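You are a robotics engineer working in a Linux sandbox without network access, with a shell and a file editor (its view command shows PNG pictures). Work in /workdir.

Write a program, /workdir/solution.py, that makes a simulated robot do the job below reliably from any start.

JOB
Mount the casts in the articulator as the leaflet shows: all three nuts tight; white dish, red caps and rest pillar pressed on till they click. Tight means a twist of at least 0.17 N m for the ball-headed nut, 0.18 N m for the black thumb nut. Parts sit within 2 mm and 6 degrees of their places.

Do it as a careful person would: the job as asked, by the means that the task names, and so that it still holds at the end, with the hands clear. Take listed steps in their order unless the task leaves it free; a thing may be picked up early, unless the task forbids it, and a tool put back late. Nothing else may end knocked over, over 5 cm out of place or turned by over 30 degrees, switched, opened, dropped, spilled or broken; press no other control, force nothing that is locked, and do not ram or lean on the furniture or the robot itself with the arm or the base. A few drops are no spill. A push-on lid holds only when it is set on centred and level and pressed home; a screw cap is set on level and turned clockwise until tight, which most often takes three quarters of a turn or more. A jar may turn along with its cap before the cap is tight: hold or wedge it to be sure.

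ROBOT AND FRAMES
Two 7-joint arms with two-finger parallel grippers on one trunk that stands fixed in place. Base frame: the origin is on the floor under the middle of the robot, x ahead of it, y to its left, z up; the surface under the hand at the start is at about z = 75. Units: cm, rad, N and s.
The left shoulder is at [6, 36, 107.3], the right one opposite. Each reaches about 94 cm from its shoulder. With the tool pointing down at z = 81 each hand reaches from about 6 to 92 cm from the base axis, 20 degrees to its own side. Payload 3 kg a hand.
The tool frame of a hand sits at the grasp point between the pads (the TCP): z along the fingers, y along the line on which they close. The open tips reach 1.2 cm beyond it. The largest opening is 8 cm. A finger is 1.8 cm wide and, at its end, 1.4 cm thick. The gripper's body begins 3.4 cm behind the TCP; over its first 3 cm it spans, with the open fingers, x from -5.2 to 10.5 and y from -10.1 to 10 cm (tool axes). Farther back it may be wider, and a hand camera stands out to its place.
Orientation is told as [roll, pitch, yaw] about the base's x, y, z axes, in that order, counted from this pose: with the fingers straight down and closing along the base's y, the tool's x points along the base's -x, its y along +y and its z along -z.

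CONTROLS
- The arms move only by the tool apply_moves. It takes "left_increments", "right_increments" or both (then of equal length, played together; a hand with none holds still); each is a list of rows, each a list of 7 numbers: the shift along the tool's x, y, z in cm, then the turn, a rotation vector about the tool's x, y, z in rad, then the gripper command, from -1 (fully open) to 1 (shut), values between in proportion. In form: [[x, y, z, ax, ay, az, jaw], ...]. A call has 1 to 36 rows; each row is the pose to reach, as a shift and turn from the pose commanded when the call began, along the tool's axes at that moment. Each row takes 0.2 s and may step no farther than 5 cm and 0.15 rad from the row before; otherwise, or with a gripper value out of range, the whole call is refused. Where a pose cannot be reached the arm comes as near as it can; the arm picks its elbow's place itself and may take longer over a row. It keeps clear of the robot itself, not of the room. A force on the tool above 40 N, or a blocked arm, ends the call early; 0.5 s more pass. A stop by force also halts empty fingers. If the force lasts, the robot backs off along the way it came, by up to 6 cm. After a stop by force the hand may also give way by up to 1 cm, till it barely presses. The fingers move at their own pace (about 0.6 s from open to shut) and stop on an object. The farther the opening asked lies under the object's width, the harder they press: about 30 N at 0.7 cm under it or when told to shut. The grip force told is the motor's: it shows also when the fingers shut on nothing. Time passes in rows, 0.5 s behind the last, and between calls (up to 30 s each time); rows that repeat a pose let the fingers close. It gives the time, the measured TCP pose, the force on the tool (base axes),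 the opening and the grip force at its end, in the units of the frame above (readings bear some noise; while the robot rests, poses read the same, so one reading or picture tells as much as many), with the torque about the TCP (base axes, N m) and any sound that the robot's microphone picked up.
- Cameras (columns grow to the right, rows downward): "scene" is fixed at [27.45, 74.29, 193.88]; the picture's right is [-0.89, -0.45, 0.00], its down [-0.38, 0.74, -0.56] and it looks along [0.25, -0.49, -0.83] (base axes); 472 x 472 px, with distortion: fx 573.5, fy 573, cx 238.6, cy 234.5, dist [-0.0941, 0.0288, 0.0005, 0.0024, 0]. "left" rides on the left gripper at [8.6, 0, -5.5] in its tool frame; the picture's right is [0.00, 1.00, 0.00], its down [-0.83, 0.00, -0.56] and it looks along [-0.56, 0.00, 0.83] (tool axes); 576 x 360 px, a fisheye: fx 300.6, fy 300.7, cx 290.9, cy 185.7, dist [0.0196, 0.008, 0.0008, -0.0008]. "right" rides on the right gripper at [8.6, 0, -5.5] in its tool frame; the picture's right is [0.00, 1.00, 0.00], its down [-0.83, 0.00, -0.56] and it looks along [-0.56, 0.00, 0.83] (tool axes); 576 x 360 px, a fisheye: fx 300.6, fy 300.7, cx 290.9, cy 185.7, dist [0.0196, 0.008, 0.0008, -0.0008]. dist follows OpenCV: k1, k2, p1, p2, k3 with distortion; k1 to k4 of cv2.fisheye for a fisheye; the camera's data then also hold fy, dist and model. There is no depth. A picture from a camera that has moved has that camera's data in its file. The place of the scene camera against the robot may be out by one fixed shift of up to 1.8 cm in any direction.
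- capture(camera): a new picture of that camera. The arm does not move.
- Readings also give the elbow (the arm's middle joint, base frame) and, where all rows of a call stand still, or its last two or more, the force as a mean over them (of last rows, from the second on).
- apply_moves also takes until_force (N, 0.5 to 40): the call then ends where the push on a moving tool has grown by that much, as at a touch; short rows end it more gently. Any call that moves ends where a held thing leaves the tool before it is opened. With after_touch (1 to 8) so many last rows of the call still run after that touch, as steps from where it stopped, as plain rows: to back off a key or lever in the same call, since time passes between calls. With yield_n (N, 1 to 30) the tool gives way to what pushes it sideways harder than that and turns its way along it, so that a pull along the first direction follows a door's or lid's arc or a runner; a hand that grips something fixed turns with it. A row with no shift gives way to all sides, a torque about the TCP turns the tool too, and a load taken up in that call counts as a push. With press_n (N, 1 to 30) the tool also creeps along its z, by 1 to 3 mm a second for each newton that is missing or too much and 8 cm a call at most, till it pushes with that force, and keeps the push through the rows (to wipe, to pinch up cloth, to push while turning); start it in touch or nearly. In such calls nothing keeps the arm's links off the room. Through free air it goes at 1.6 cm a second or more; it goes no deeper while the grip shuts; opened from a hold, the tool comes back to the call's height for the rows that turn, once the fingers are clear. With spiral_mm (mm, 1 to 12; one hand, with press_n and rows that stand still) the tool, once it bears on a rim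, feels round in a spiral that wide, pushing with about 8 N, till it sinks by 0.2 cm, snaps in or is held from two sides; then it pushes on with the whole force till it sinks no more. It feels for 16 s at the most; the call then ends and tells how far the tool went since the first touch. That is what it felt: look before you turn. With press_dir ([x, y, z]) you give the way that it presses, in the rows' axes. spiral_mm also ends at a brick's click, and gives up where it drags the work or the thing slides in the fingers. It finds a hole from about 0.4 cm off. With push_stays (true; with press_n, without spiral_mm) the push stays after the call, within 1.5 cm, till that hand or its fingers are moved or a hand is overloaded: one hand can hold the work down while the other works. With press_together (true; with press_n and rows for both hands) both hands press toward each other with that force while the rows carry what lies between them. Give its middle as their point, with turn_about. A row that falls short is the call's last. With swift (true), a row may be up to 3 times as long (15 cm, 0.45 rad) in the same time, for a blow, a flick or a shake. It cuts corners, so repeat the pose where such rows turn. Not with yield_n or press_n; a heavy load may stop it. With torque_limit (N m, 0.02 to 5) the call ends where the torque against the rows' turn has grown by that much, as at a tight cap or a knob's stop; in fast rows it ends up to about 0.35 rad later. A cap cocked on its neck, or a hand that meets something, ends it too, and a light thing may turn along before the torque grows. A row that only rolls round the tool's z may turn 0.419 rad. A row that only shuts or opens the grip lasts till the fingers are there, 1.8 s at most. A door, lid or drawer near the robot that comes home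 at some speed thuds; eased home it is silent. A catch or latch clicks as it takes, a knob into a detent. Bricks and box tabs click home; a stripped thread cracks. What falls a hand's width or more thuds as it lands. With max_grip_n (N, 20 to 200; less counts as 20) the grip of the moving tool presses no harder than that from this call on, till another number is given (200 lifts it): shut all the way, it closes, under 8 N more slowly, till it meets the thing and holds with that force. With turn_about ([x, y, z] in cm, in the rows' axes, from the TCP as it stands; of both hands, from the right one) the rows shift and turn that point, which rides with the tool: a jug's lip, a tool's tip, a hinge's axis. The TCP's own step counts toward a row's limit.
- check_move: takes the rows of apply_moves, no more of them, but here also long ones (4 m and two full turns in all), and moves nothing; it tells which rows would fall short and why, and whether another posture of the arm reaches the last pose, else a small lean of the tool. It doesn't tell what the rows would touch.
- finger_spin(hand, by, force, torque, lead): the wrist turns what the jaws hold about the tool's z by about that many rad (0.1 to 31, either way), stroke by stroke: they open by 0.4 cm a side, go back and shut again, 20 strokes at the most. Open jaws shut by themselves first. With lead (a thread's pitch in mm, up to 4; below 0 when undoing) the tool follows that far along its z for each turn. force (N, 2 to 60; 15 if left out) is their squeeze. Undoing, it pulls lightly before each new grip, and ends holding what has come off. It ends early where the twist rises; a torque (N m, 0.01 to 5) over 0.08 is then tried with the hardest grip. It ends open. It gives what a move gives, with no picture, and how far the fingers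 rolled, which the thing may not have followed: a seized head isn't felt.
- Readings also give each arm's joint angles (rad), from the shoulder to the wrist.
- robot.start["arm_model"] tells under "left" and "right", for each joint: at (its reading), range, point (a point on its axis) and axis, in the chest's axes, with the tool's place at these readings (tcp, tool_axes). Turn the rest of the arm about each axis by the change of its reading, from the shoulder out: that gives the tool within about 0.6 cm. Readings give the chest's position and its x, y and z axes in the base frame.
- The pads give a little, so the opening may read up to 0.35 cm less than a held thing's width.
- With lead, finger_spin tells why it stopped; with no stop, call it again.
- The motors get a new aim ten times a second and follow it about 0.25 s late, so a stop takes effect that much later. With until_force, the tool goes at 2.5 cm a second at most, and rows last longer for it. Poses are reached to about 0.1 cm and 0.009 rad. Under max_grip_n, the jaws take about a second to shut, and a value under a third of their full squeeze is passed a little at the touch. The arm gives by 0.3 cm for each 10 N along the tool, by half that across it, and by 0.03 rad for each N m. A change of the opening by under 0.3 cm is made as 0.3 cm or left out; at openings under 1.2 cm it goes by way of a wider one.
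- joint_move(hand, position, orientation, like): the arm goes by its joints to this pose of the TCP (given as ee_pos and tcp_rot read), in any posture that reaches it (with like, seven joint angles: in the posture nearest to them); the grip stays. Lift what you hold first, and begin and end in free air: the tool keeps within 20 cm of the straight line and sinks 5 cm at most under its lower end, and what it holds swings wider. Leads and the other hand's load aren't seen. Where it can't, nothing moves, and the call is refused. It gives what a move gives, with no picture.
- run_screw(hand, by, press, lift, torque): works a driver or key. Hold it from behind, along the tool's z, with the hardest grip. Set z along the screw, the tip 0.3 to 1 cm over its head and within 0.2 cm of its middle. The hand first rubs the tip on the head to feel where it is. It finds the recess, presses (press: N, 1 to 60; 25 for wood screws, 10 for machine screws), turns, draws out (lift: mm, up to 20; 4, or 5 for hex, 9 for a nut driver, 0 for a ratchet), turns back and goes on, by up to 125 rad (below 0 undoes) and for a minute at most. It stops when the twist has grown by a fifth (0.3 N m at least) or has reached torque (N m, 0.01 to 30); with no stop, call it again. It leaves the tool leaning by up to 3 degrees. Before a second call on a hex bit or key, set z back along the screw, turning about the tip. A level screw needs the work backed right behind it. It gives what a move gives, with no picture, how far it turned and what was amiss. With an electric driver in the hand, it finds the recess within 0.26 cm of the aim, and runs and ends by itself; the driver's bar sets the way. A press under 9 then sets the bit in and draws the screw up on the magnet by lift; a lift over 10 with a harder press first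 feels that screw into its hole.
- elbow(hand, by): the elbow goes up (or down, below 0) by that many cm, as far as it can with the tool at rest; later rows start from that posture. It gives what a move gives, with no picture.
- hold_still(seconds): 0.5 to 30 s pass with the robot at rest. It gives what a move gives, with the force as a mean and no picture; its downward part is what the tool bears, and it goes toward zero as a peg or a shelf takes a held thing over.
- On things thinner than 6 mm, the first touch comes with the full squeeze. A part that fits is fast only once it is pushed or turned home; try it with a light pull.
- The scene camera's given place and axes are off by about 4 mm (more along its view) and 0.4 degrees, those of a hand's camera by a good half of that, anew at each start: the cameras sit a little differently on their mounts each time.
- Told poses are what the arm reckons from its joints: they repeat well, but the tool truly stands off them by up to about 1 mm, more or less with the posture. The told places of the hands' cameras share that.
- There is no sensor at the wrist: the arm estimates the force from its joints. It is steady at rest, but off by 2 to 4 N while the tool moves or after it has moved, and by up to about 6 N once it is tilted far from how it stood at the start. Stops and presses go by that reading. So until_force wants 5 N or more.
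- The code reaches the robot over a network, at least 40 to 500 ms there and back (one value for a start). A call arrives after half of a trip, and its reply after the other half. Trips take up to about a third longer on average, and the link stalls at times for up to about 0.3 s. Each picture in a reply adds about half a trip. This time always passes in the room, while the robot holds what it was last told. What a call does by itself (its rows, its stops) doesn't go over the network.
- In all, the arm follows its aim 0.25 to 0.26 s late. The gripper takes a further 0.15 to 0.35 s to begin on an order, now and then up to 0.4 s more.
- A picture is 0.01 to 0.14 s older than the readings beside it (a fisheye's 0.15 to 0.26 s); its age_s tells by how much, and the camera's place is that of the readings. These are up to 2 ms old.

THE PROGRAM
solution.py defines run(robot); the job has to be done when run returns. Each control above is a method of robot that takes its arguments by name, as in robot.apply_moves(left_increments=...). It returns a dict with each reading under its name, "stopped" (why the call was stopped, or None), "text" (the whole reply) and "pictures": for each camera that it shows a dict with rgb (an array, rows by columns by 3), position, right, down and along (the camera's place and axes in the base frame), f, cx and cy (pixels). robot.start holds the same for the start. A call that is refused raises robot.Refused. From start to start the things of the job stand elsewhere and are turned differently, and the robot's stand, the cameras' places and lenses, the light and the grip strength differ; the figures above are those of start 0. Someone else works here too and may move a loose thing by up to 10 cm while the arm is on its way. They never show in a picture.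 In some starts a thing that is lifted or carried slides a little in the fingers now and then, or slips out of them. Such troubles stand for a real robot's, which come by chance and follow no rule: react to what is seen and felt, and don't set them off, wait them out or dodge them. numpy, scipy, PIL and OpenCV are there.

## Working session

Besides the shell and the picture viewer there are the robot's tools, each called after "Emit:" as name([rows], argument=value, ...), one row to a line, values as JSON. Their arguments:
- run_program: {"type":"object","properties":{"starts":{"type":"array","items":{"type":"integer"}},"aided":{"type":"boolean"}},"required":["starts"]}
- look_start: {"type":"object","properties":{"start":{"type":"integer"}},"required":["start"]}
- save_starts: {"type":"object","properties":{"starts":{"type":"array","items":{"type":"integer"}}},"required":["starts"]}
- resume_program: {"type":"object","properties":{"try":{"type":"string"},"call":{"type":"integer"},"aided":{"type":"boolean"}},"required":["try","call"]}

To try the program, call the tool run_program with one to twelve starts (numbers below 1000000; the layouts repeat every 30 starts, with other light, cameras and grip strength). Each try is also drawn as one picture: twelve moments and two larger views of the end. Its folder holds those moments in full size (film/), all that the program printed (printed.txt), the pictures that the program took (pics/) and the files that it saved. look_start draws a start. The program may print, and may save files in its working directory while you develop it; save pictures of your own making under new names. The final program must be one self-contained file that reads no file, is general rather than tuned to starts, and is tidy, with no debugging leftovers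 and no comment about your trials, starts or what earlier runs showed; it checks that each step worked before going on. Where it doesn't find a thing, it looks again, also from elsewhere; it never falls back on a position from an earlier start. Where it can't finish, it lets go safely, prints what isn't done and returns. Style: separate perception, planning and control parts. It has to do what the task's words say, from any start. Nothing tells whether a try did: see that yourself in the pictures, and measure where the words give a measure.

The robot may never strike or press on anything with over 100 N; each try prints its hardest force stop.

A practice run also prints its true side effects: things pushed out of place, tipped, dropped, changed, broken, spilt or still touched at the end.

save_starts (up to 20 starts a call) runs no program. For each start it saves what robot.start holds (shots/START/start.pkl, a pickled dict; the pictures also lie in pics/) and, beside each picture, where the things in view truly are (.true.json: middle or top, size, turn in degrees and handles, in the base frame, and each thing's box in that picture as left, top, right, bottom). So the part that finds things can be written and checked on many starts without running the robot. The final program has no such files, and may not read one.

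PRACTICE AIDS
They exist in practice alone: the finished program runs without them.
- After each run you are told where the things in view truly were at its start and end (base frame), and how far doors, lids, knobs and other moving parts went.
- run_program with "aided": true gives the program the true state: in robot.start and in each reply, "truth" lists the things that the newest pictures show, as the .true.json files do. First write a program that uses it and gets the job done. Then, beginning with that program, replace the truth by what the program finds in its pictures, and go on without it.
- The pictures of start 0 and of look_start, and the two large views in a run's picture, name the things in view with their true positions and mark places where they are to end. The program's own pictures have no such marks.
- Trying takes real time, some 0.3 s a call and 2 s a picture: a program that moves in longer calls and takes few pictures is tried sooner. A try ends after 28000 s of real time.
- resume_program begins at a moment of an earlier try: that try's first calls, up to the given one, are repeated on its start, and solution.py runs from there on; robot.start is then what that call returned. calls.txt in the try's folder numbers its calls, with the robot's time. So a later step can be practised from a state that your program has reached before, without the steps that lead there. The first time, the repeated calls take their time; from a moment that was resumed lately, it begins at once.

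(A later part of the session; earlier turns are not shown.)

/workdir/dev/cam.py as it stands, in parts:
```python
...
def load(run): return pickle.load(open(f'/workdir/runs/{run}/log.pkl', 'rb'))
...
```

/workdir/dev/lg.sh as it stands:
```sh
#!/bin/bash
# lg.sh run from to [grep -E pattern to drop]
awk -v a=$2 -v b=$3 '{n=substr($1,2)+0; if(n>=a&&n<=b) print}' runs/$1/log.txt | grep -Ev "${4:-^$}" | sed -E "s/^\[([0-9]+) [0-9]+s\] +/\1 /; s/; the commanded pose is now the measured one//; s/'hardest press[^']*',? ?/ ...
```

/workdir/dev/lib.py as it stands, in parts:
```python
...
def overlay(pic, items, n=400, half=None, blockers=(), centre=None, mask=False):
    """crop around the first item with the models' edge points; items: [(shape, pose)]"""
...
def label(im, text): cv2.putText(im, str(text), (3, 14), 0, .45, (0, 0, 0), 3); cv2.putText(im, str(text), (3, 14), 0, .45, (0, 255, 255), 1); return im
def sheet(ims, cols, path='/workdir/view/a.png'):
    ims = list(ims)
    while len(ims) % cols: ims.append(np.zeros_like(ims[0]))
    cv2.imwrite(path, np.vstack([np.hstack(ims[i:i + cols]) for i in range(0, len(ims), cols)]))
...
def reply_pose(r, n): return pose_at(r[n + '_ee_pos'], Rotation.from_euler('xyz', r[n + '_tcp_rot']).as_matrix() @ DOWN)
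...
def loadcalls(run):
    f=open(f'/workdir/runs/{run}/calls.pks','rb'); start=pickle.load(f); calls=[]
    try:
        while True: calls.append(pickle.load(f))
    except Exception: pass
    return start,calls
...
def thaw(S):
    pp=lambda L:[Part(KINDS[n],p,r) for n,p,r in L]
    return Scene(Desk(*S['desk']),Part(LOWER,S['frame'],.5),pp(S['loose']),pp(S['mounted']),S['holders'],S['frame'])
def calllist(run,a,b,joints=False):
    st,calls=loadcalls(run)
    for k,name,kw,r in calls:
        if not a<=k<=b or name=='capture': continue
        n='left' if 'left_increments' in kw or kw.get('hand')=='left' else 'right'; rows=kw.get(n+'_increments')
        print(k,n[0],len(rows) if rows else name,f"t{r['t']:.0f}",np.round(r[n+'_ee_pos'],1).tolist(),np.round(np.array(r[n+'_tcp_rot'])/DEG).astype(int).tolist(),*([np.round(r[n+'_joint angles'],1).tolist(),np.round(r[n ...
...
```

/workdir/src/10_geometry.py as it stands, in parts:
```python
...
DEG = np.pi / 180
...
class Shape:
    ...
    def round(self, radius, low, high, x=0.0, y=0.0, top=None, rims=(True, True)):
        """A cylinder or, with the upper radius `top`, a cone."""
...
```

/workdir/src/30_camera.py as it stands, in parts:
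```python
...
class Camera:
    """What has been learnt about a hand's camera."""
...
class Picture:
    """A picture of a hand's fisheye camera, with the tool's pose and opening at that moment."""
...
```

```bash
cd /workdir; grep -n "==\|SETBACK" runs/012_start24/log.txt | cut -c1-70 | head -9 | tail -5; dev/lg.sh 012_start24 135 260 'plan|find|recheck|hover|held|frame |lower False|seat' | head -32; echo; dev/lg.sh 012_start1 1 470 'plan|find|recheck|hover|held|frame |lower |seat|picked|press 7 \[\]|scene|calib|mounted 0.[5-9].*meant \[[^]]* (1|2|5|6|8|10|11)\.|HEARD'
```

```text
76:[126 327s] == 4 ball-headed nut t 230.3
109:[171 746s] == 5 ball-headed nut t 483.2
128:[197 968s] !! SETBACK Setback('the right arm stopped on its way (i
147:[216 1032s] !! SETBACK Setback('the ball-headed nut sits askew in 
156:[236 1095s] !! SETBACK Setback('the ball-headed nut is not where i
140 lower True [0.01,-0.04,0.89] [0.2,0.2,0.2] [31.39 -12.90 0.83 y-17.9 t0.3] [-1.2,-0.1,0.2]
160 lower True [0.04,0.06,1.2] [0,-0.1,0] [-4.64 5.59 10.20 y30 t0.1] [-2.2,0.4,0.9]
161 press 7 [] None [-4.65 5.61 10.20 y30 t0.1] 86.57 [-3.4,-0.9,6.7] [-0.1,-0.15,0.19] []
162 press 7 ['torque_limit'] None [-4.63 5.58 10.06 y-170.5 t0.3] 86.43 [-0.4,0.9,5.2] [0.13,-0.2,0.12] []
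165 finger_spin None 12.57 [-4.51 5.53 10.72 y136.7 t0.6] 3.83 [0.1,0.6,0.3]
167 finger_spin None 12.57 [-4.52 5.43 10.69 y154.7 t1] 3.79 [-0.6,0.1,0.8]
169 finger_spin the twist at the wrist rose to the torque asked for 11.54 [-4.52 5.42 10.92 y32.1 t0.4] 3.77 [-1.6,0.5,0.3]
171 mounted 0.71 n143 g0.2 [-4.58 5.58 9.44 y30 t0.3] meant [-4.58 5.54 9.40 y30 t0] [([-4.57,5.6,10.79],-128,0)]
171 == 5 ball-headed nut t 483.2
189 lower True [0.05,0.03,1.28] [-0.1,-0.3,-0.3] [4.61 5.61 10.28 y-150.3 t0.3] [-1.1,0.1,0.7]
190 press 7 [] None [4.61 5.61 10.27 y-150.3 t0.3] 86.57 [-2,-0.2,5.9] [-0.06,-0.18,0.1] []
191 press 7 ['torque_limit'] None [4.54 5.58 10.19 y9.6 t0.3] 86.49 [-1.5,-0.6,6.5] [-0.14,0.05,0.11] []
194 finger_spin None 8.15 [4.95 5.32 10.67 y-45.5 t0.2] 3.79 [-0.9,-0.5,-0.8]
197 !! SETBACK Setback('the right arm stopped on its way (it fell short)')
216 !! SETBACK Setback('the ball-headed nut sits askew in the fingers')
218 lower True [-0.01,0.09,2.06] [0.1,0.1,0.1] [5.16 5.64 11.69 y11.3 t15.8] [0,-0.4,-2]
236 !! SETBACK Setback('the ball-headed nut is not where it was')
238 joint_move None None [33.40 -13.06 30.97 y89.7 t14] 8 [0.2,0.3,-1]

27 site 0s [52.52 -11.78 75.09 y-81.4 t0] -> [52.52 -11.78 75.09 y-81.4 t0]
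27 in the way 0s None
40 == 0 white dish t 74.7
59 press 20 [] None [-0.00 -6.21 1.68 y104.9 t0.3] 78.02 [-7.4,8.1,20.9] [0.23,0.05,0.05] ['heard: snap']
63 == 1 post t 109.7
84 == 2 post t 145.0
105 == 3 brace t 179.2
126 == 4 ball-headed nut t 211.2
146 press 7 ['torque_limit'] None [-4.36 5.63 10.12 y-65.5 t0.6] 86.40 [0.2,1.4,7.3] [-0.13,0.1,0.18] []
149 finger_spin the twist at the wrist rose to the torque asked for 4.26 [-4.65 5.66 10.66 y-59.3 t0.4] 3.78 [0.7,0.1,-0.9]
151 mounted 0.42 n134 g-0.1 [-4.59 5.69 9.33 y135.1 t4.5] meant [-4.57 5.62 9.40 y135 t0] [([-4.5,5.53,11.45],85,0)]
151 == 5 ball-headed nut t 284.2
172 press 7 ['torque_limit'] None [4.65 5.52 10.15 y-140.8 t1] 86.44 [-0.8,-2.6,7.3] [-0.21,0.04,-0.07] []
175 finger_spin None 12.57 [4.71 5.52 10.73 y139.7 t0.9] 3.81 [0.3,0.5,0.5]
177 finger_spin None 12.57 [4.78 5.56 10.71 y139.7 t0.3] 3.78 [0.1,0.5,1.1]
179 finger_spin the twist at the wrist rose to the torque asked for 9.32 [4.65 5.64 10.85 y125.2 t0.6] 3.73 [0.2,0.3,-0.2]
181 == 6 blue plate t 481.9
203 == 7 yellow cast t 519.0
260 == 8 wax bite t 607.9
281 == 9 blue cast t 637.9
302 == 10 orange plate t 674.8
345 == 12 pin t 748.1
366 == 13 thumb nut t 785.1
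371 STOP row 11: the force on the tool passed its limit at 40 N (the readings are from after the stop) [44.02 -64.07 80.57 y-65.2 t179.3]
371 !! SETBACK Setback('the right arm stopped on its way (row 11: the force on the tool passed its limit at 40 N (the readings are from after the stop))')
428 !! SETBACK Setback('the thumb nut did not go into its place')
429 STOP row 16: the force on the tool passed its limit at 42 N (the readings are from after the stop) [48.82 -36.39 81.88 y101.7 t176.2]
439 !! SETBACK Setback('the thumb nut is not where it was')
```

```bash
cd /workdir; dev/lg.sh 012_start1 220 236 'plan|find|recheck|hover'; dev/lg.sh 012_start1 366 428 'find|recheck|hover|frame |seat|held|lower False'; dev/lg.sh 012_start26 150 470 'plan|find|recheck|hover|held|frame |lower |seat|picked|scene|calib|mounted 0.[5-9].*meant \[[^]]* (1|2|5|6|8|10|11)\.|HEARD|==' | head -24; cd dev; python3 - <<'E'
from lib import *
calllist('012_start24',191,197,True); calllist('012_start1',367,372,True)
st,calls=loadcalls('012_start24'); print([c for c in calls if c[0]==194][0][3]['text'][-600:])
E
```

```text
230 lower False [0.03,0.02,-0.07] [-0.1,0.1,0.2]  [-0.7,0.3,0.4]
233 STOP row 5: the held thing left the tool [50.30 -0.32 82.56 y-1 t172]
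233 !! SETBACK Setback('the left arm stopped on its way (row 5: the held thing left the tool)')
366 mounted 0.69 n139 g0.1 [-0.02 -5.85 2.79 y180 t1.7] meant [0.05 -6.21 2.60 y180 t0] [([0.05,-6.2,9.13],-98,0)]
366 == 13 thumb nut t 785.1
366 plan 0.0s right direct open 4.75 at [0,0,1.3] lean 0 0.1 yaw -73.15 -172.05
370 plan 0.0s right direct open 4.75 at [0,0,1.3] lean 0.01 0.1 yaw 45.04 -172.05
371 STOP row 11: the force on the tool passed its limit at 40 N (the readings are from after the stop) [44.02 -64.07 80.57 y-65.2 t179.3]
371 !! SETBACK Setback('the right arm stopped on its way (row 11: the force on the tool passed its limit at 40 N (the readings are from after the stop))')
371 plan 0.0s right direct open 4.75 at [0,0,1.3] lean 0.01 0.1 yaw -104.96 -172.05
375 plan 0.0s right direct open 4.75 at [0,0,1.3] lean 0.02 0.1 yaw -108.68 -172.05
382 picked 2.89 34 hold-plan [0.01,0,-0.02] [-0.2,-0.1,-0.3]
385 plan 0.1s right direct open 4.75 at [0,0,1.5] lean 0 0.1 yaw 75 -172.05
389 plan 0.0s right direct open 4.75 at [0,0,1.3] lean 0.01 0.1 yaw 74.86 -172.05
396 picked 2.86 34.6 hold-plan [-0.04,-0,-0.01] [0,-0.4,-0.2]
403 lower True [-0,0,0.95] [0.1,0,0] [0.02 -0.00 12.95 y105 t0.1] [-0.1,0.9,1]
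411 lower True [0.04,0.01,0.93] [0,0,-0.1] [0.02 0.04 12.93 y104.9 t0] [-0.4,1.5,-0.8]
419 lower True [0.03,-0.04,0.9] [-0.1,0.1,0.1] [0.07 0.17 12.90 y105.1 t0.1] [-0.3,1.1,-0.8]
427 lower True [0.08,-0,0.9] [0.1,-0.4,0.2] [0.04 -0.06 12.90 y105.2 t0.4] [0.5,2.5,-1.2]
428 !! SETBACK Setback('the thumb nut did not go into its place')
234 press 7 [] None [-4.59 5.70 10.23 y119.9 t0.3] 86.42 [-1.5,1.7,9.1] [-0.14,0.08,0.07] []
235 press 7 ['torque_limit'] None [-4.61 5.57 10.17 y-80.3 t0.7] 86.36 [0.5,1,7.2] [0.06,0.07,0.06] []
238 finger_spin the twist at the wrist rose to the torque asked for 0.38 [-4.59 5.64 10.60 y-21.4 t0] 3.82 [0.3,-0.3,-1]
240 mounted 0.35 n141 g0.3 [-4.80 5.67 9.37 y120 t1.5] meant [-4.61 5.61 9.40 y120 t0] [([-4.57,5.63,11.52],-127,0)]
260 press 7 [] None [4.54 5.59 10.23 y59.9 t0.2] 86.46 [-2.1,-1.4,6.6] [0.06,-0.04,0.2] []
261 press 7 ['torque_limit'] None [4.64 5.62 10.18 y-140.5 t0.4] 86.41 [-1.8,-4.5,5.5] [0.32,-0.03,0.14] []
264 finger_spin None 12.57 [4.57 5.57 10.78 y138.7 t0.6] 3.9 [-1.2,-2.1,0]
266 finger_spin None 12.57 [4.75 5.55 10.94 y154.7 t0.7] 3.86 [-0.5,-1.3,0.8]
268 finger_spin None 12.57 [4.68 5.54 10.90 y34.4 t0.4] 3.82 [-1.8,-1.1,0.8]
270 finger_spin the twist at the wrist rose to the torque asked for 9.58 [4.73 5.59 10.94 y143.7 t0.2] 3.78 [-1.9,-1.2,0.8]
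419 press 10 ['spiral_mm'] None [-0.19 -5.90 2.74 y179.1 t0.4] 89.78 [-1.3,0.6,9.2] [0.18,0.09,0.2] ['the right tool went since the first touch: [0.27,0.02,-0.15]',]
465 !! SETBACK Setback('the thumb nut did not go into its place')
191 r 26 t528 [57.5, -6.8, 86.5] [0, -1, -18] [0.8, 0.4, -0.3, 2.1, 0.2, 0.6, 0.7] [22, -23, 133] 
192 r 3 t530 [57.5, -6.8, 86.5] [0, -1, -18] [0.8, 0.4, -0.3, 2.1, 0.2, 0.6, 0.7] [22, -23, 133] 
193 r 14 t534 [57.4, -6.9, 85.7] [0, 0, 82] [0.4, 0.4, 0.1, 2.1, -0.1, 0.6, -0.9] [25, -27, 132] 
194 r finger_spin t597 [57.3, -7.2, 85.7] [0, 0, -133] [1.7, 1.3, -1.4, 2.0, 1.4, 1.3, 2.1] [10, -5, 115] 
195 r 20 t598 [57.3, -7.2, 85.7] [0, 0, -133] [1.7, 1.3, -1.4, 2.0, 1.4, 1.3, 2.1] [10, -5, 115] 
196 r 20 t599 [57.3, -7.2, 85.7] [0, 0, -133] [1.7, 1.3, -1.4, 2.0, 1.4, 1.3, 2.1] [10, -5, 115] 
197 r 20 t600 [57.3, -7.2, 85.7] [0, 0, -133] [1.7, 1.3, -1.4, 2.0, 1.4, 1.3, 2.1] [10, -5, 115] 
367 r 23 t791 [44.5, -63.3, 80.6] [0, 0, -135] [-0.2, 0.3, -0.3, 2.5, 0.3, 0.4, 1.5] [23, -43, 134] 
369 r 11 t794 [44.0, -64.7, 82.0] [0, 0, -75] [-0.4, 0.3, -0.2, 2.5, 0.1, 0.4, 0.6] [21, -45, 135] 
371 r 19 t798 [44.0, -64.1, 80.6] [0, -1, -16] [-0.6, 0.3, 0.0, 2.5, -0.0, 0.3, -0.3] [20, -47, 135] row 11 (right hand): the force on the tool passed
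372 r 5 t799 [43.5, -63.1, 80.5] [0, 0, -45] [-0.5, 0.3, -0.1, 2.5, 0.1, 0.3, 0.1] [21, -45, 135] 
left_finger_force: 0.0
left_joint angles: [0.288, -0.531, -0.267, 2.567, -0.115, 1.337, 0.112]
left_elbow: [-2.11, 40.71, 138.59]
right_ee_pos: [57.28, -7.19, 85.69]
right_tcp_rot: [0.002, 0.003, -2.32]
right_force: [-0.9, -0.5, -0.8]
right_mean force: [-0.95, -0.59, -0.81]
right_moment: [-0.07, -0.05, -0.03]
right_gripper_width: 3.79
right_finger_force: 0.1
right_joint angles: [1.691, 1.272, -1.391, 1.976, 1.36, 1.292, 2.091]
right_elbow: [10.39, -4.6, 115.19]
chest position: [-0.02, 0.0, 107.29]
chest axes: [[1.0, 0.0, 0.0], [0.0, 1.0, 0.0], [0.0, 0.0, 1.0]]
fingers rolled: 8.151
strokes: 10
```

```bash
cd /workdir; dev/lg.sh 012_start1 203 259 'hover|frame |seat|lower False' | cut -c1-150; dev/lg.sh 012_start22 431 448 'hover|frame |seat|plan'; dev/lg.sh 012_start22 477 557 'hover|frame |seat|lower False' | cut -c1-160;  cd dev; python3 - <<'E'
from lib import *
st,calls=loadcalls('012_start24'); t=[c for c in calls if c[0]==195][0][3]; print({k:v for k,v in t.items() if not k.startswith(('left','right','chest','text','truth','pict'))})
calllist('012_start1',218,226)
E
```

```text
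203 mounted 0.70 n177 g-0.1 [0.03 0.02 1.56 y88.9 t0.3] meant [0.00 0.00 1.60 y90 t0] [([0.06,-0.11,2.45],-173,0)]
203 == 7 yellow cast t 519.0
203 plan 0.1s left direct open 7.6 at [-0,0.6,2.49] lean 2.91 7.42 yaw 1.43 8.09
207 find yellow cast 0.8s 0.56 [46.01 12.13 75.80 y-89 t0] mid [45.71,12.13,77.65] 0.44 [([45.6,12.1,77.6],-89,0)]
207 plan 0.1s left direct open 7.6 at [-0,0.6,2.49] lean 7.5 7.42 yaw 0.98 8.09
209 recheck 0.39 [45.71,12.14,77.65] [46.01 12.15 75.80 y-89 t0.1]
214 picked 5.75 34.1 hold-plan [0.03,0.01,-0.06] [-0.2,0.2,-0.1]
215 STOP row 5: the held thing left the tool [49.05 3.72 82.00 y-3.2 t172.4]
215 !! SETBACK Setback('the left arm stopped on its way (row 5: the held thing left the tool)')
217 plan 0.1s left direct open 7.6 at [-0,0.6,2.49] lean 7.5 7.42 yaw -0 8.09
221 find yellow cast 0.7s 0.55 [47.43 8.43 75.82 y-103.3 t0] mid [47.14,8.5,77.67] 4.94 [([47.1,8.5,77.6],-104,0)]
225 find yellow cast 0.8s 0.55 [47.48 8.45 75.80 y-103.4 t0.1] mid [47.19,8.53,77.65] 0.06 [([47.1,8.5,77.6],-104,0)]
225 plan 0.1s left direct open 7.6 at [-0,0.6,2.49] lean 7.47 7.42 yaw -13.43 8.09
227 recheck 0.48 [47.2,8.53,77.65] [47.49 8.45 75.80 y-103.3 t0.1]
232 picked 5.83 0.1 hold-plan [0.03,-0,-0.05] [0.1,0.3,-0.1]
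233 STOP row 5: the held thing left the tool [50.30 -0.32 82.56 y-1 t172]
233 !! SETBACK Setback('the left arm stopped on its way (row 5: the held thing left the tool)')
235 plan 0.1s left direct open 7.6 at [-0,0.6,2.49] lean 7.5 7.42 yaw -0 8.09
239 find yellow cast 0.8s 0.59 [48.76 5.38 75.80 y-113.3 t0] mid [48.49,5.5,77.65] 5.82 [([48.4,5.5,77.6],-114,0)]
243 find yellow cast 0.8s 0.55 [48.75 5.35 75.80 y-113.4 t0.1] mid [48.48,5.47,77.65] 0.03 [([48.4,5.5,77.6],-114,0)]
243 plan 0.1s left direct open 7.6 at [-0,0.6,2.49] lean 7.47 7.42 yaw -23.42 8.09
245 recheck 0.49 [48.48,5.49,77.67] [48.76 5.37 75.82 y-113.3 t0.1]
250 picked 5.75 34.2 hold-plan [-0.03,0,0.07] [0.1,-0.1,0.3]
252 held 0.49 g-0.3 [0.03,0.01,0.06] [0.2,1.2,0.1] [([52.4,-11.8,85.3],-82,0)] [52.43,-11.75,85.24]
254 held 0.49 g-0.2 [0.05,0.03,0.06] [-0.2,4,-0.2] [([52.4,-11.8,80.9],-82,1)] [52.43,-11.79,80.9]
257 lower True [-0.03,-0.06,0.65] [0.1,-0,0.1] [0.07 -0.02 2.85 y0.1 t0.1] [0,0,1]
434 find red cap 0.8s 0.42 [66.01 -14.91 75.80 y-85.6 t0] mid [66.01,-14.91,76.5] 0.15 [([66,-14.9,76.5],-165,0)]
436 recheck 0.35 [66.05,-14.95,76.5] [66.05 -14.95 75.80 y-84.1 t0.1]
439 lower False [0.01,-0.08,-0.02] [0.3,0.1,0.2]  [0.6,-0.6,-1.1]
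443 held 0.80 g-0.2 [0.04,-0.02,0.03] [0.1,0.6,-0] [([64.2,9.3,92.6],170,0)] [64.16,9.33,92.58]
445 held 0.79 g0.3 [0.03,-0.03,0.01] [0.2,0.6,-0] [([64.3,9.4,89.5],170,1)] [64.24,9.41,89.46]
448 lower False [0.01,0.04,0.13] [0.1,-0.2,0] [-4.67 5.54 12.13 y-30 t0.2] [2.4,0.1,3.3]
477 mounted 0.63 n68 g-0.5 [4.59 5.53 12.34 y0 t1.2] meant [4.62 5.53 12.40 y0 t0] []
477 == 16 rest pillar t 1278.5
477 plan none 0.1s
477 plan 0.2s right stop [54.56 -25.48 76.50 y120 t90]->[54.56 -25.48 76.50 y120 t90] open 3.18 at [0,0.91,3.02] lean 17.78 7.5 yaw 13.74 30.0
481 find rest pillar 0.6s 0.18 [64.15 -33.98 76.54 y100 t102.3] mid [66.03,-33.64,76.12] 0.22 []
481 find rest pillar 0.4s 0.18 [64.15 -33.98 76.54 y100 t102.3] mid [66.03,-33.64,76.12] 0.22 []
485 find rest pillar 0.6s 0.14 [64.18 -33.98 76.48 y101.6 t95.5] mid [66.08,-33.59,76.29] 0.33 []
485 find rest pillar 0.3s 0.14 [64.18 -33.98 76.48 y101.6 t95.5] mid [66.08,-33.59,76.29] 0.33 []
485 !! SETBACK Setback('the rest pillar is not where it was')
511 find rest pillar 2.9s 0.25 [64.38 -33.85 76.47 y-80.4 t100.6] mid [66.26,-33.53,76.11] False []
511 plan none 0.1s
511 plan 0.3s right stop [69.75 -29.45 75.70 y-180 t90]->[69.75 -29.45 75.70 y-180 t90] open 2.58 at [0,0.6,2.9] lean 10.56 0 yaw 9.66 90.0
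515 find rest pillar 0.7s 0.32 [64.18 -33.72 77.06 y97 t111.4] mid [65.99,-33.57,76.35] 0.36 []
515 plan none 0.1s
515 plan 0.1s right stop [54.30 -24.50 76.50 y90 t90]->[54.30 -24.50 76.50 y90 t90] open 2.08 at [0,0.79,2.8] lean 13.86 7.5 yaw 4.83 0.0
517 recheck 0.28 [65.98,-33.54,76.37] [64.17 -33.71 77.07 y95.2 t111.2]
522 picked 1.35 42.7 hold-plan [-0.03,0,-0.03] [-0.1,-0.4,0.1]
524 lower True [0,0.03,0.8] [-0,0.1,0.3] [26.90 -10.25 1.65 y170.1 t89.8] [1.8,-1.2,0.2]
526 plan none 0.1s
526 plan 0.2s right stop [56.12 -24.28 75.89 y30 t7.5]->[56.25 -24.50 75.80 y30 t0] open 3.18 at [0,1.05,2.93] lean 30 52.5 yaw -180 120.0
530 find rest pillar 0.9s 0.41 [54.37 -24.39 76.48 y87.7 t86.9] mid [56.31,-24.42,76.58] 0.13 []
530 plan none 0.1s
530 plan 0.1s right stop [56.12 -24.28 75.89 y30 t7.5]->[56.25 -24.50 75.80 y30 t0] open 3.18 at [0,0.8,3.36] lean 26.9 52.5 yaw 179.19 120.0
532 recheck 0.37 [56.33,-24.42,76.54] [54.38 -24.39 76.53 y89.1 t89.9]
537 picked 1.39 43.3 hold-plan [0.02,0.01,-0.03] [-0.1,0.4,-0.1]
539 lower True [-0.03,0.04,0.75] [0.1,0.1,0.3] [26.97 -8.47 0.98 y110.1 t7.2] [3.7,2.3,0]
541 plan 0.1s right direct open 3.18 at [0,0,3.2] lean 0 0.04 yaw 15 10.26
545 find rest pillar 0.9s 0.15 [56.19 -24.33 75.80 y-89.6 t0] mid [56.19,-24.33,77.75] 0.18 []
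545 find rest pillar 0.5s 0.15 [56.19 -24.33 75.80 y-89.6 t0] mid [56.19,-24.33,77.75] 0.18 []
549 find rest pillar 0.6s 0.26 [56.27 -24.32 75.80 y-82.5 t0.1] mid [56.27,-24.32,77.75] 0.18 []
553 find rest pillar 0.8s 0.12 [56.12 -24.33 75.80 y-47.3 t0.1] mid [56.12,-24.33,77.75] 0.15 []
553 find rest pillar 0.4s 0.12 [56.12 -24.33 75.80 y-47.3 t0.1] mid [56.12,-24.33,77.75] 0.15 []
557 find rest pillar 0.6s 0.26 [56.24 -24.26 75.80 y-82.1 t0] mid [56.24,-24.26,77.75] 0.07 []
557 !! SETBACK Setback('the rest pillar is not where it was')
{'stopped': None, 't': 597.9}
218 l 14 t545 [47.9, 4.6, 86.2] [0, 0, -75] [1.3, 1.6, 1.2] 7.99 
220 l 13 t548 [47.2, 3.7, 86.2] [0, 0, 0] [0.8, 0.5, 1.0] 7.99 
222 l 13 t553 [46.9, 9.4, 86.2] [0, 0, -75] [0.5, 0.9, 0.7] 7.99 
224 l 13 t556 [46.2, 8.5, 86.3] [0, 0, 0] [1.7, -0.1, 0.6] 7.99 
226 l 5 t559 [48.0, 8.3, 82.1] [0, -7, -14] [0.2, 0.0, 0.6] 7.59 
```

```bash
cd /workdir/dev; grep -E "^\[(434|458) .*plan" ../runs/012_start22/log.txt | cut -c1-150; cat >> lib.py <<'E'
def pics(run,calibrated=True):
    """{call number: Picture} of a recorded run, with the cameras as last saved"""
    st,calls=loadcalls(run); cams={n:Camera() for n in('left','right')}; out={}; last=st
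    S=sorted(glob.glob(f'/workdir/runs/{run}/state*.pkl'))
    if S and calibrated:
        for n,c in zip(cams,pickle.load(open(S[0],'rb'))['cams']): cams[n].mount_error,cams[n].table_tone=c[:2]
    for k,name,kw,r in calls:
        if 'left_ee_pos' in r: last=r
        if name=='capture':
            n=kw['camera']; q=Picture(r['pictures'][n],reply_pose(last,n),last[n+'_gripper_width'],cams[n]); q.hand,q.truth,q.call=n,r.get('truth'),k; out[k]=q
    return out
def state(run,n): return thaw(pickle.load(open(f'/workdir/runs/{run}/state{n}.pkl','rb')))
def crop(pic,centre,half,n=300): return overlay(pic,[],n,half,centre=np.array(centre,float))
E
python3 - <<'E'
from lib import *
P=pics('012_start22')
ims=[label(crop(P[k],c,2.8),k) for k,c in ((479,[66,-33.6,76.3]),(481,[66,-33.6,76.3]),(528,[56.3,-24.4,76.5]),(530,[56.3,-24.4,76.5]),(543,[56.2,-24.3,77.7]),(545,[56.2,-24.3,77.7]),(551,[56.2,-24.3,77.7]),(553,[56.2,-24.3,77.7]))]
sheet(ims,4)
E
```

```text
[434 2379s]   plan 0.1s right direct open 4.05 at [0.0, 0.0, 1.45] lean 0.04 0.1 yaw 34.37 10.42
[458 2471s]   plan 0.1s right direct open 4.05 at [0.0, 0.0, 1.45] lean 0.02 0.1 yaw -3.4 9.96
```

View /workdir/view/a.png

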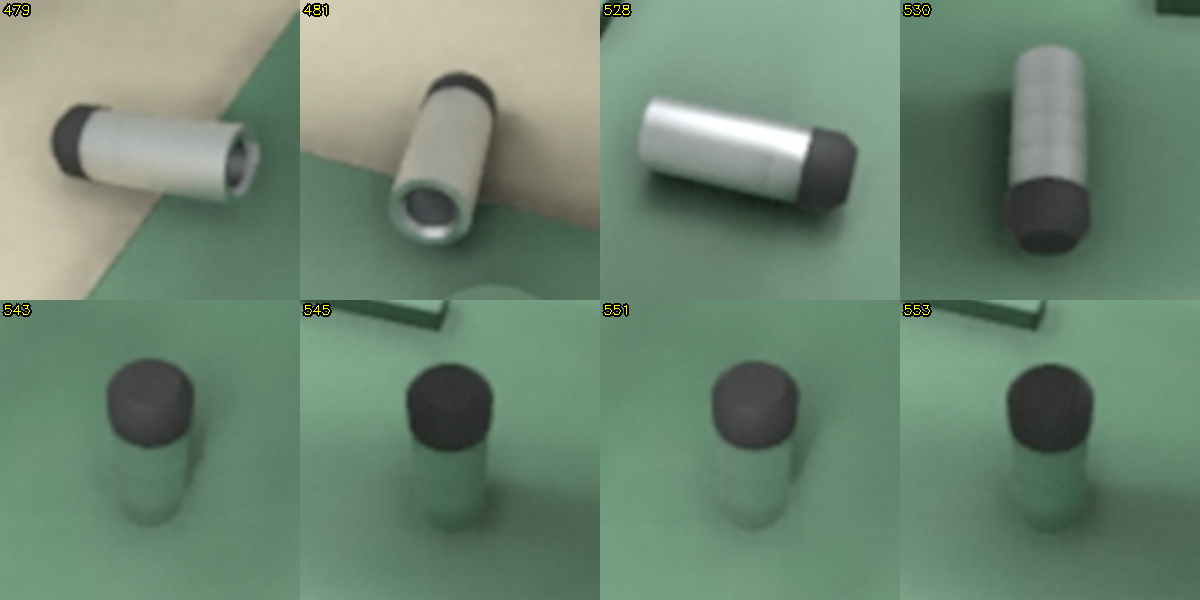

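```bash
cd /workdir/dev; python3 - <<'E'
from lib import *
for run in ('012_start22','012_start24','012_start1','012_start26'):
    st,calls=loadcalls(run); last=st
    for k,name,kw,r in calls:
        if name=='finger_spin':
            n=kw['hand']; print(run[9:],k,n[0],f"{r['t']-last['t']:.0f}s",r['fingers rolled'],r['strokes'],'yaw',round(last[n+'_tcp_rot'][2]/DEG),round(r[n+'_tcp_rot'][2]/DEG),'q3',last[n+'_joint angles'][2],r[n+'_joint angles'][2],'q7',last[n+'_joint angles'][6],r[n+'_joint angles'][6],'d',np.round(np.subtract(r[n+'_ee_pos'],last[n+'_ee_pos']),2).tolist(),(r['stopped'] or '')[:9])
        if 'left_ee_pos' in r: last=r
E
```

```text
22 155 l 56s 5.76 3 yaw -104 -75 q3 -0.143 0.127 q7 -1.405 -0.773 d [-0.12, -0.57, 0.28] the grip 
22 195 l 44s 12.566 5 yaw 100 -80 q3 -0.424 0.251 q7 1.967 -0.829 d [-0.06, -0.05, -0.08] 
22 197 l 62s 12.566 6 yaw 100 -80 q3 0.874 0.321 q7 -3.639 -0.805 d [-0.04, -0.12, -0.1] 
22 199 l 33s 7.575 4 yaw 100 -100 q3 -0.288 0.358 q7 2.042 -1.129 d [0.01, 0.01, 0.05] the twist
22 241 r 53s 12.566 6 yaw 75 74 q3 -0.382 0.099 q7 -0.946 -0.705 d [0.05, -0.13, -0.06] 
22 243 r 53s 12.566 6 yaw 74 74 q3 0.098 0.236 q7 -0.702 -0.627 d [0.1, -0.09, -0.17] 
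22 245 r 52s 10.856 6 yaw 75 49 q3 0.239 0.194 q7 -0.637 -0.215 d [0.04, 0.01, -0.17] the twist
22 424 r 60s 12.06 7 yaw 60 -92 q3 -0.583 -0.454 q7 -0.672 2.028 d [0.19, 0.0, 0.11] 
22 426 r 54s 12.566 6 yaw 60 59 q3 0.017 0.204 q7 -0.401 -0.309 d [-0.04, -0.01, -0.21] 
22 428 r 51s 9.861 6 yaw 60 68 q3 0.206 0.25 q7 -0.316 -0.436 d [-0.05, 0.08, -0.08] the twist
24 165 r 70s 12.566 9 yaw 68 50 q3 -0.318 -0.246 q7 -0.707 -0.358 d [0.0, -0.01, 0.02] 
24 167 r 52s 12.566 6 yaw 68 68 q3 -0.188 0.143 q7 -0.632 -0.443 d [-0.07, -0.06, -0.35] 
24 169 r 51s 11.537 6 yaw 68 -55 q3 0.157 -0.155 q7 -0.463 1.518 d [-0.13, -0.01, -0.19] the twist
24 194 r 63s 8.151 10 yaw 82 -133 q3 0.086 -1.391 q7 -0.887 2.091 d [-0.15, -0.25, -0.02] 
1 149 l 28s 4.259 4 yaw -106 -140 q3 0.286 0.431 q7 -1.019 -1.538 d [0.1, -0.07, -0.04] the twist
1 175 r 51s 12.566 6 yaw 58 58 q3 -0.538 -0.033 q7 -0.904 -0.67 d [-0.03, -0.16, -0.2] 
1 177 r 51s 12.566 6 yaw 58 58 q3 -0.038 0.059 q7 -0.654 -0.618 d [0.03, -0.17, -0.28] 
1 179 r 47s 9.32 6 yaw 58 43 q3 0.059 0.01 q7 -0.614 -0.367 d [0.11, -0.06, -0.2] the twist
26 238 l 12s 0.384 2 yaw -87 -114 q3 0.115 0.206 q7 -1.089 -1.499 d [0.05, -0.03, 0.0] the twist
26 264 r 56s 12.566 6 yaw 60 44 q3 0.239 -0.105 q7 -0.372 -0.264 d [0.09, 0.0, 0.14] 
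26 266 r 51s 12.566 6 yaw 60 60 q3 -0.049 0.166 q7 -0.522 -0.415 d [0.06, -0.14, -0.15] 
26 268 r 54s 12.566 7 yaw 60 -61 q3 0.162 -0.161 q7 -0.407 1.536 d [0.02, -0.12, -0.15] 
26 270 r 58s 9.582 7 yaw 60 49 q3 0.225 0.192 q7 -0.379 -0.202 d [0.08, -0.09, -0.07] the twist
```

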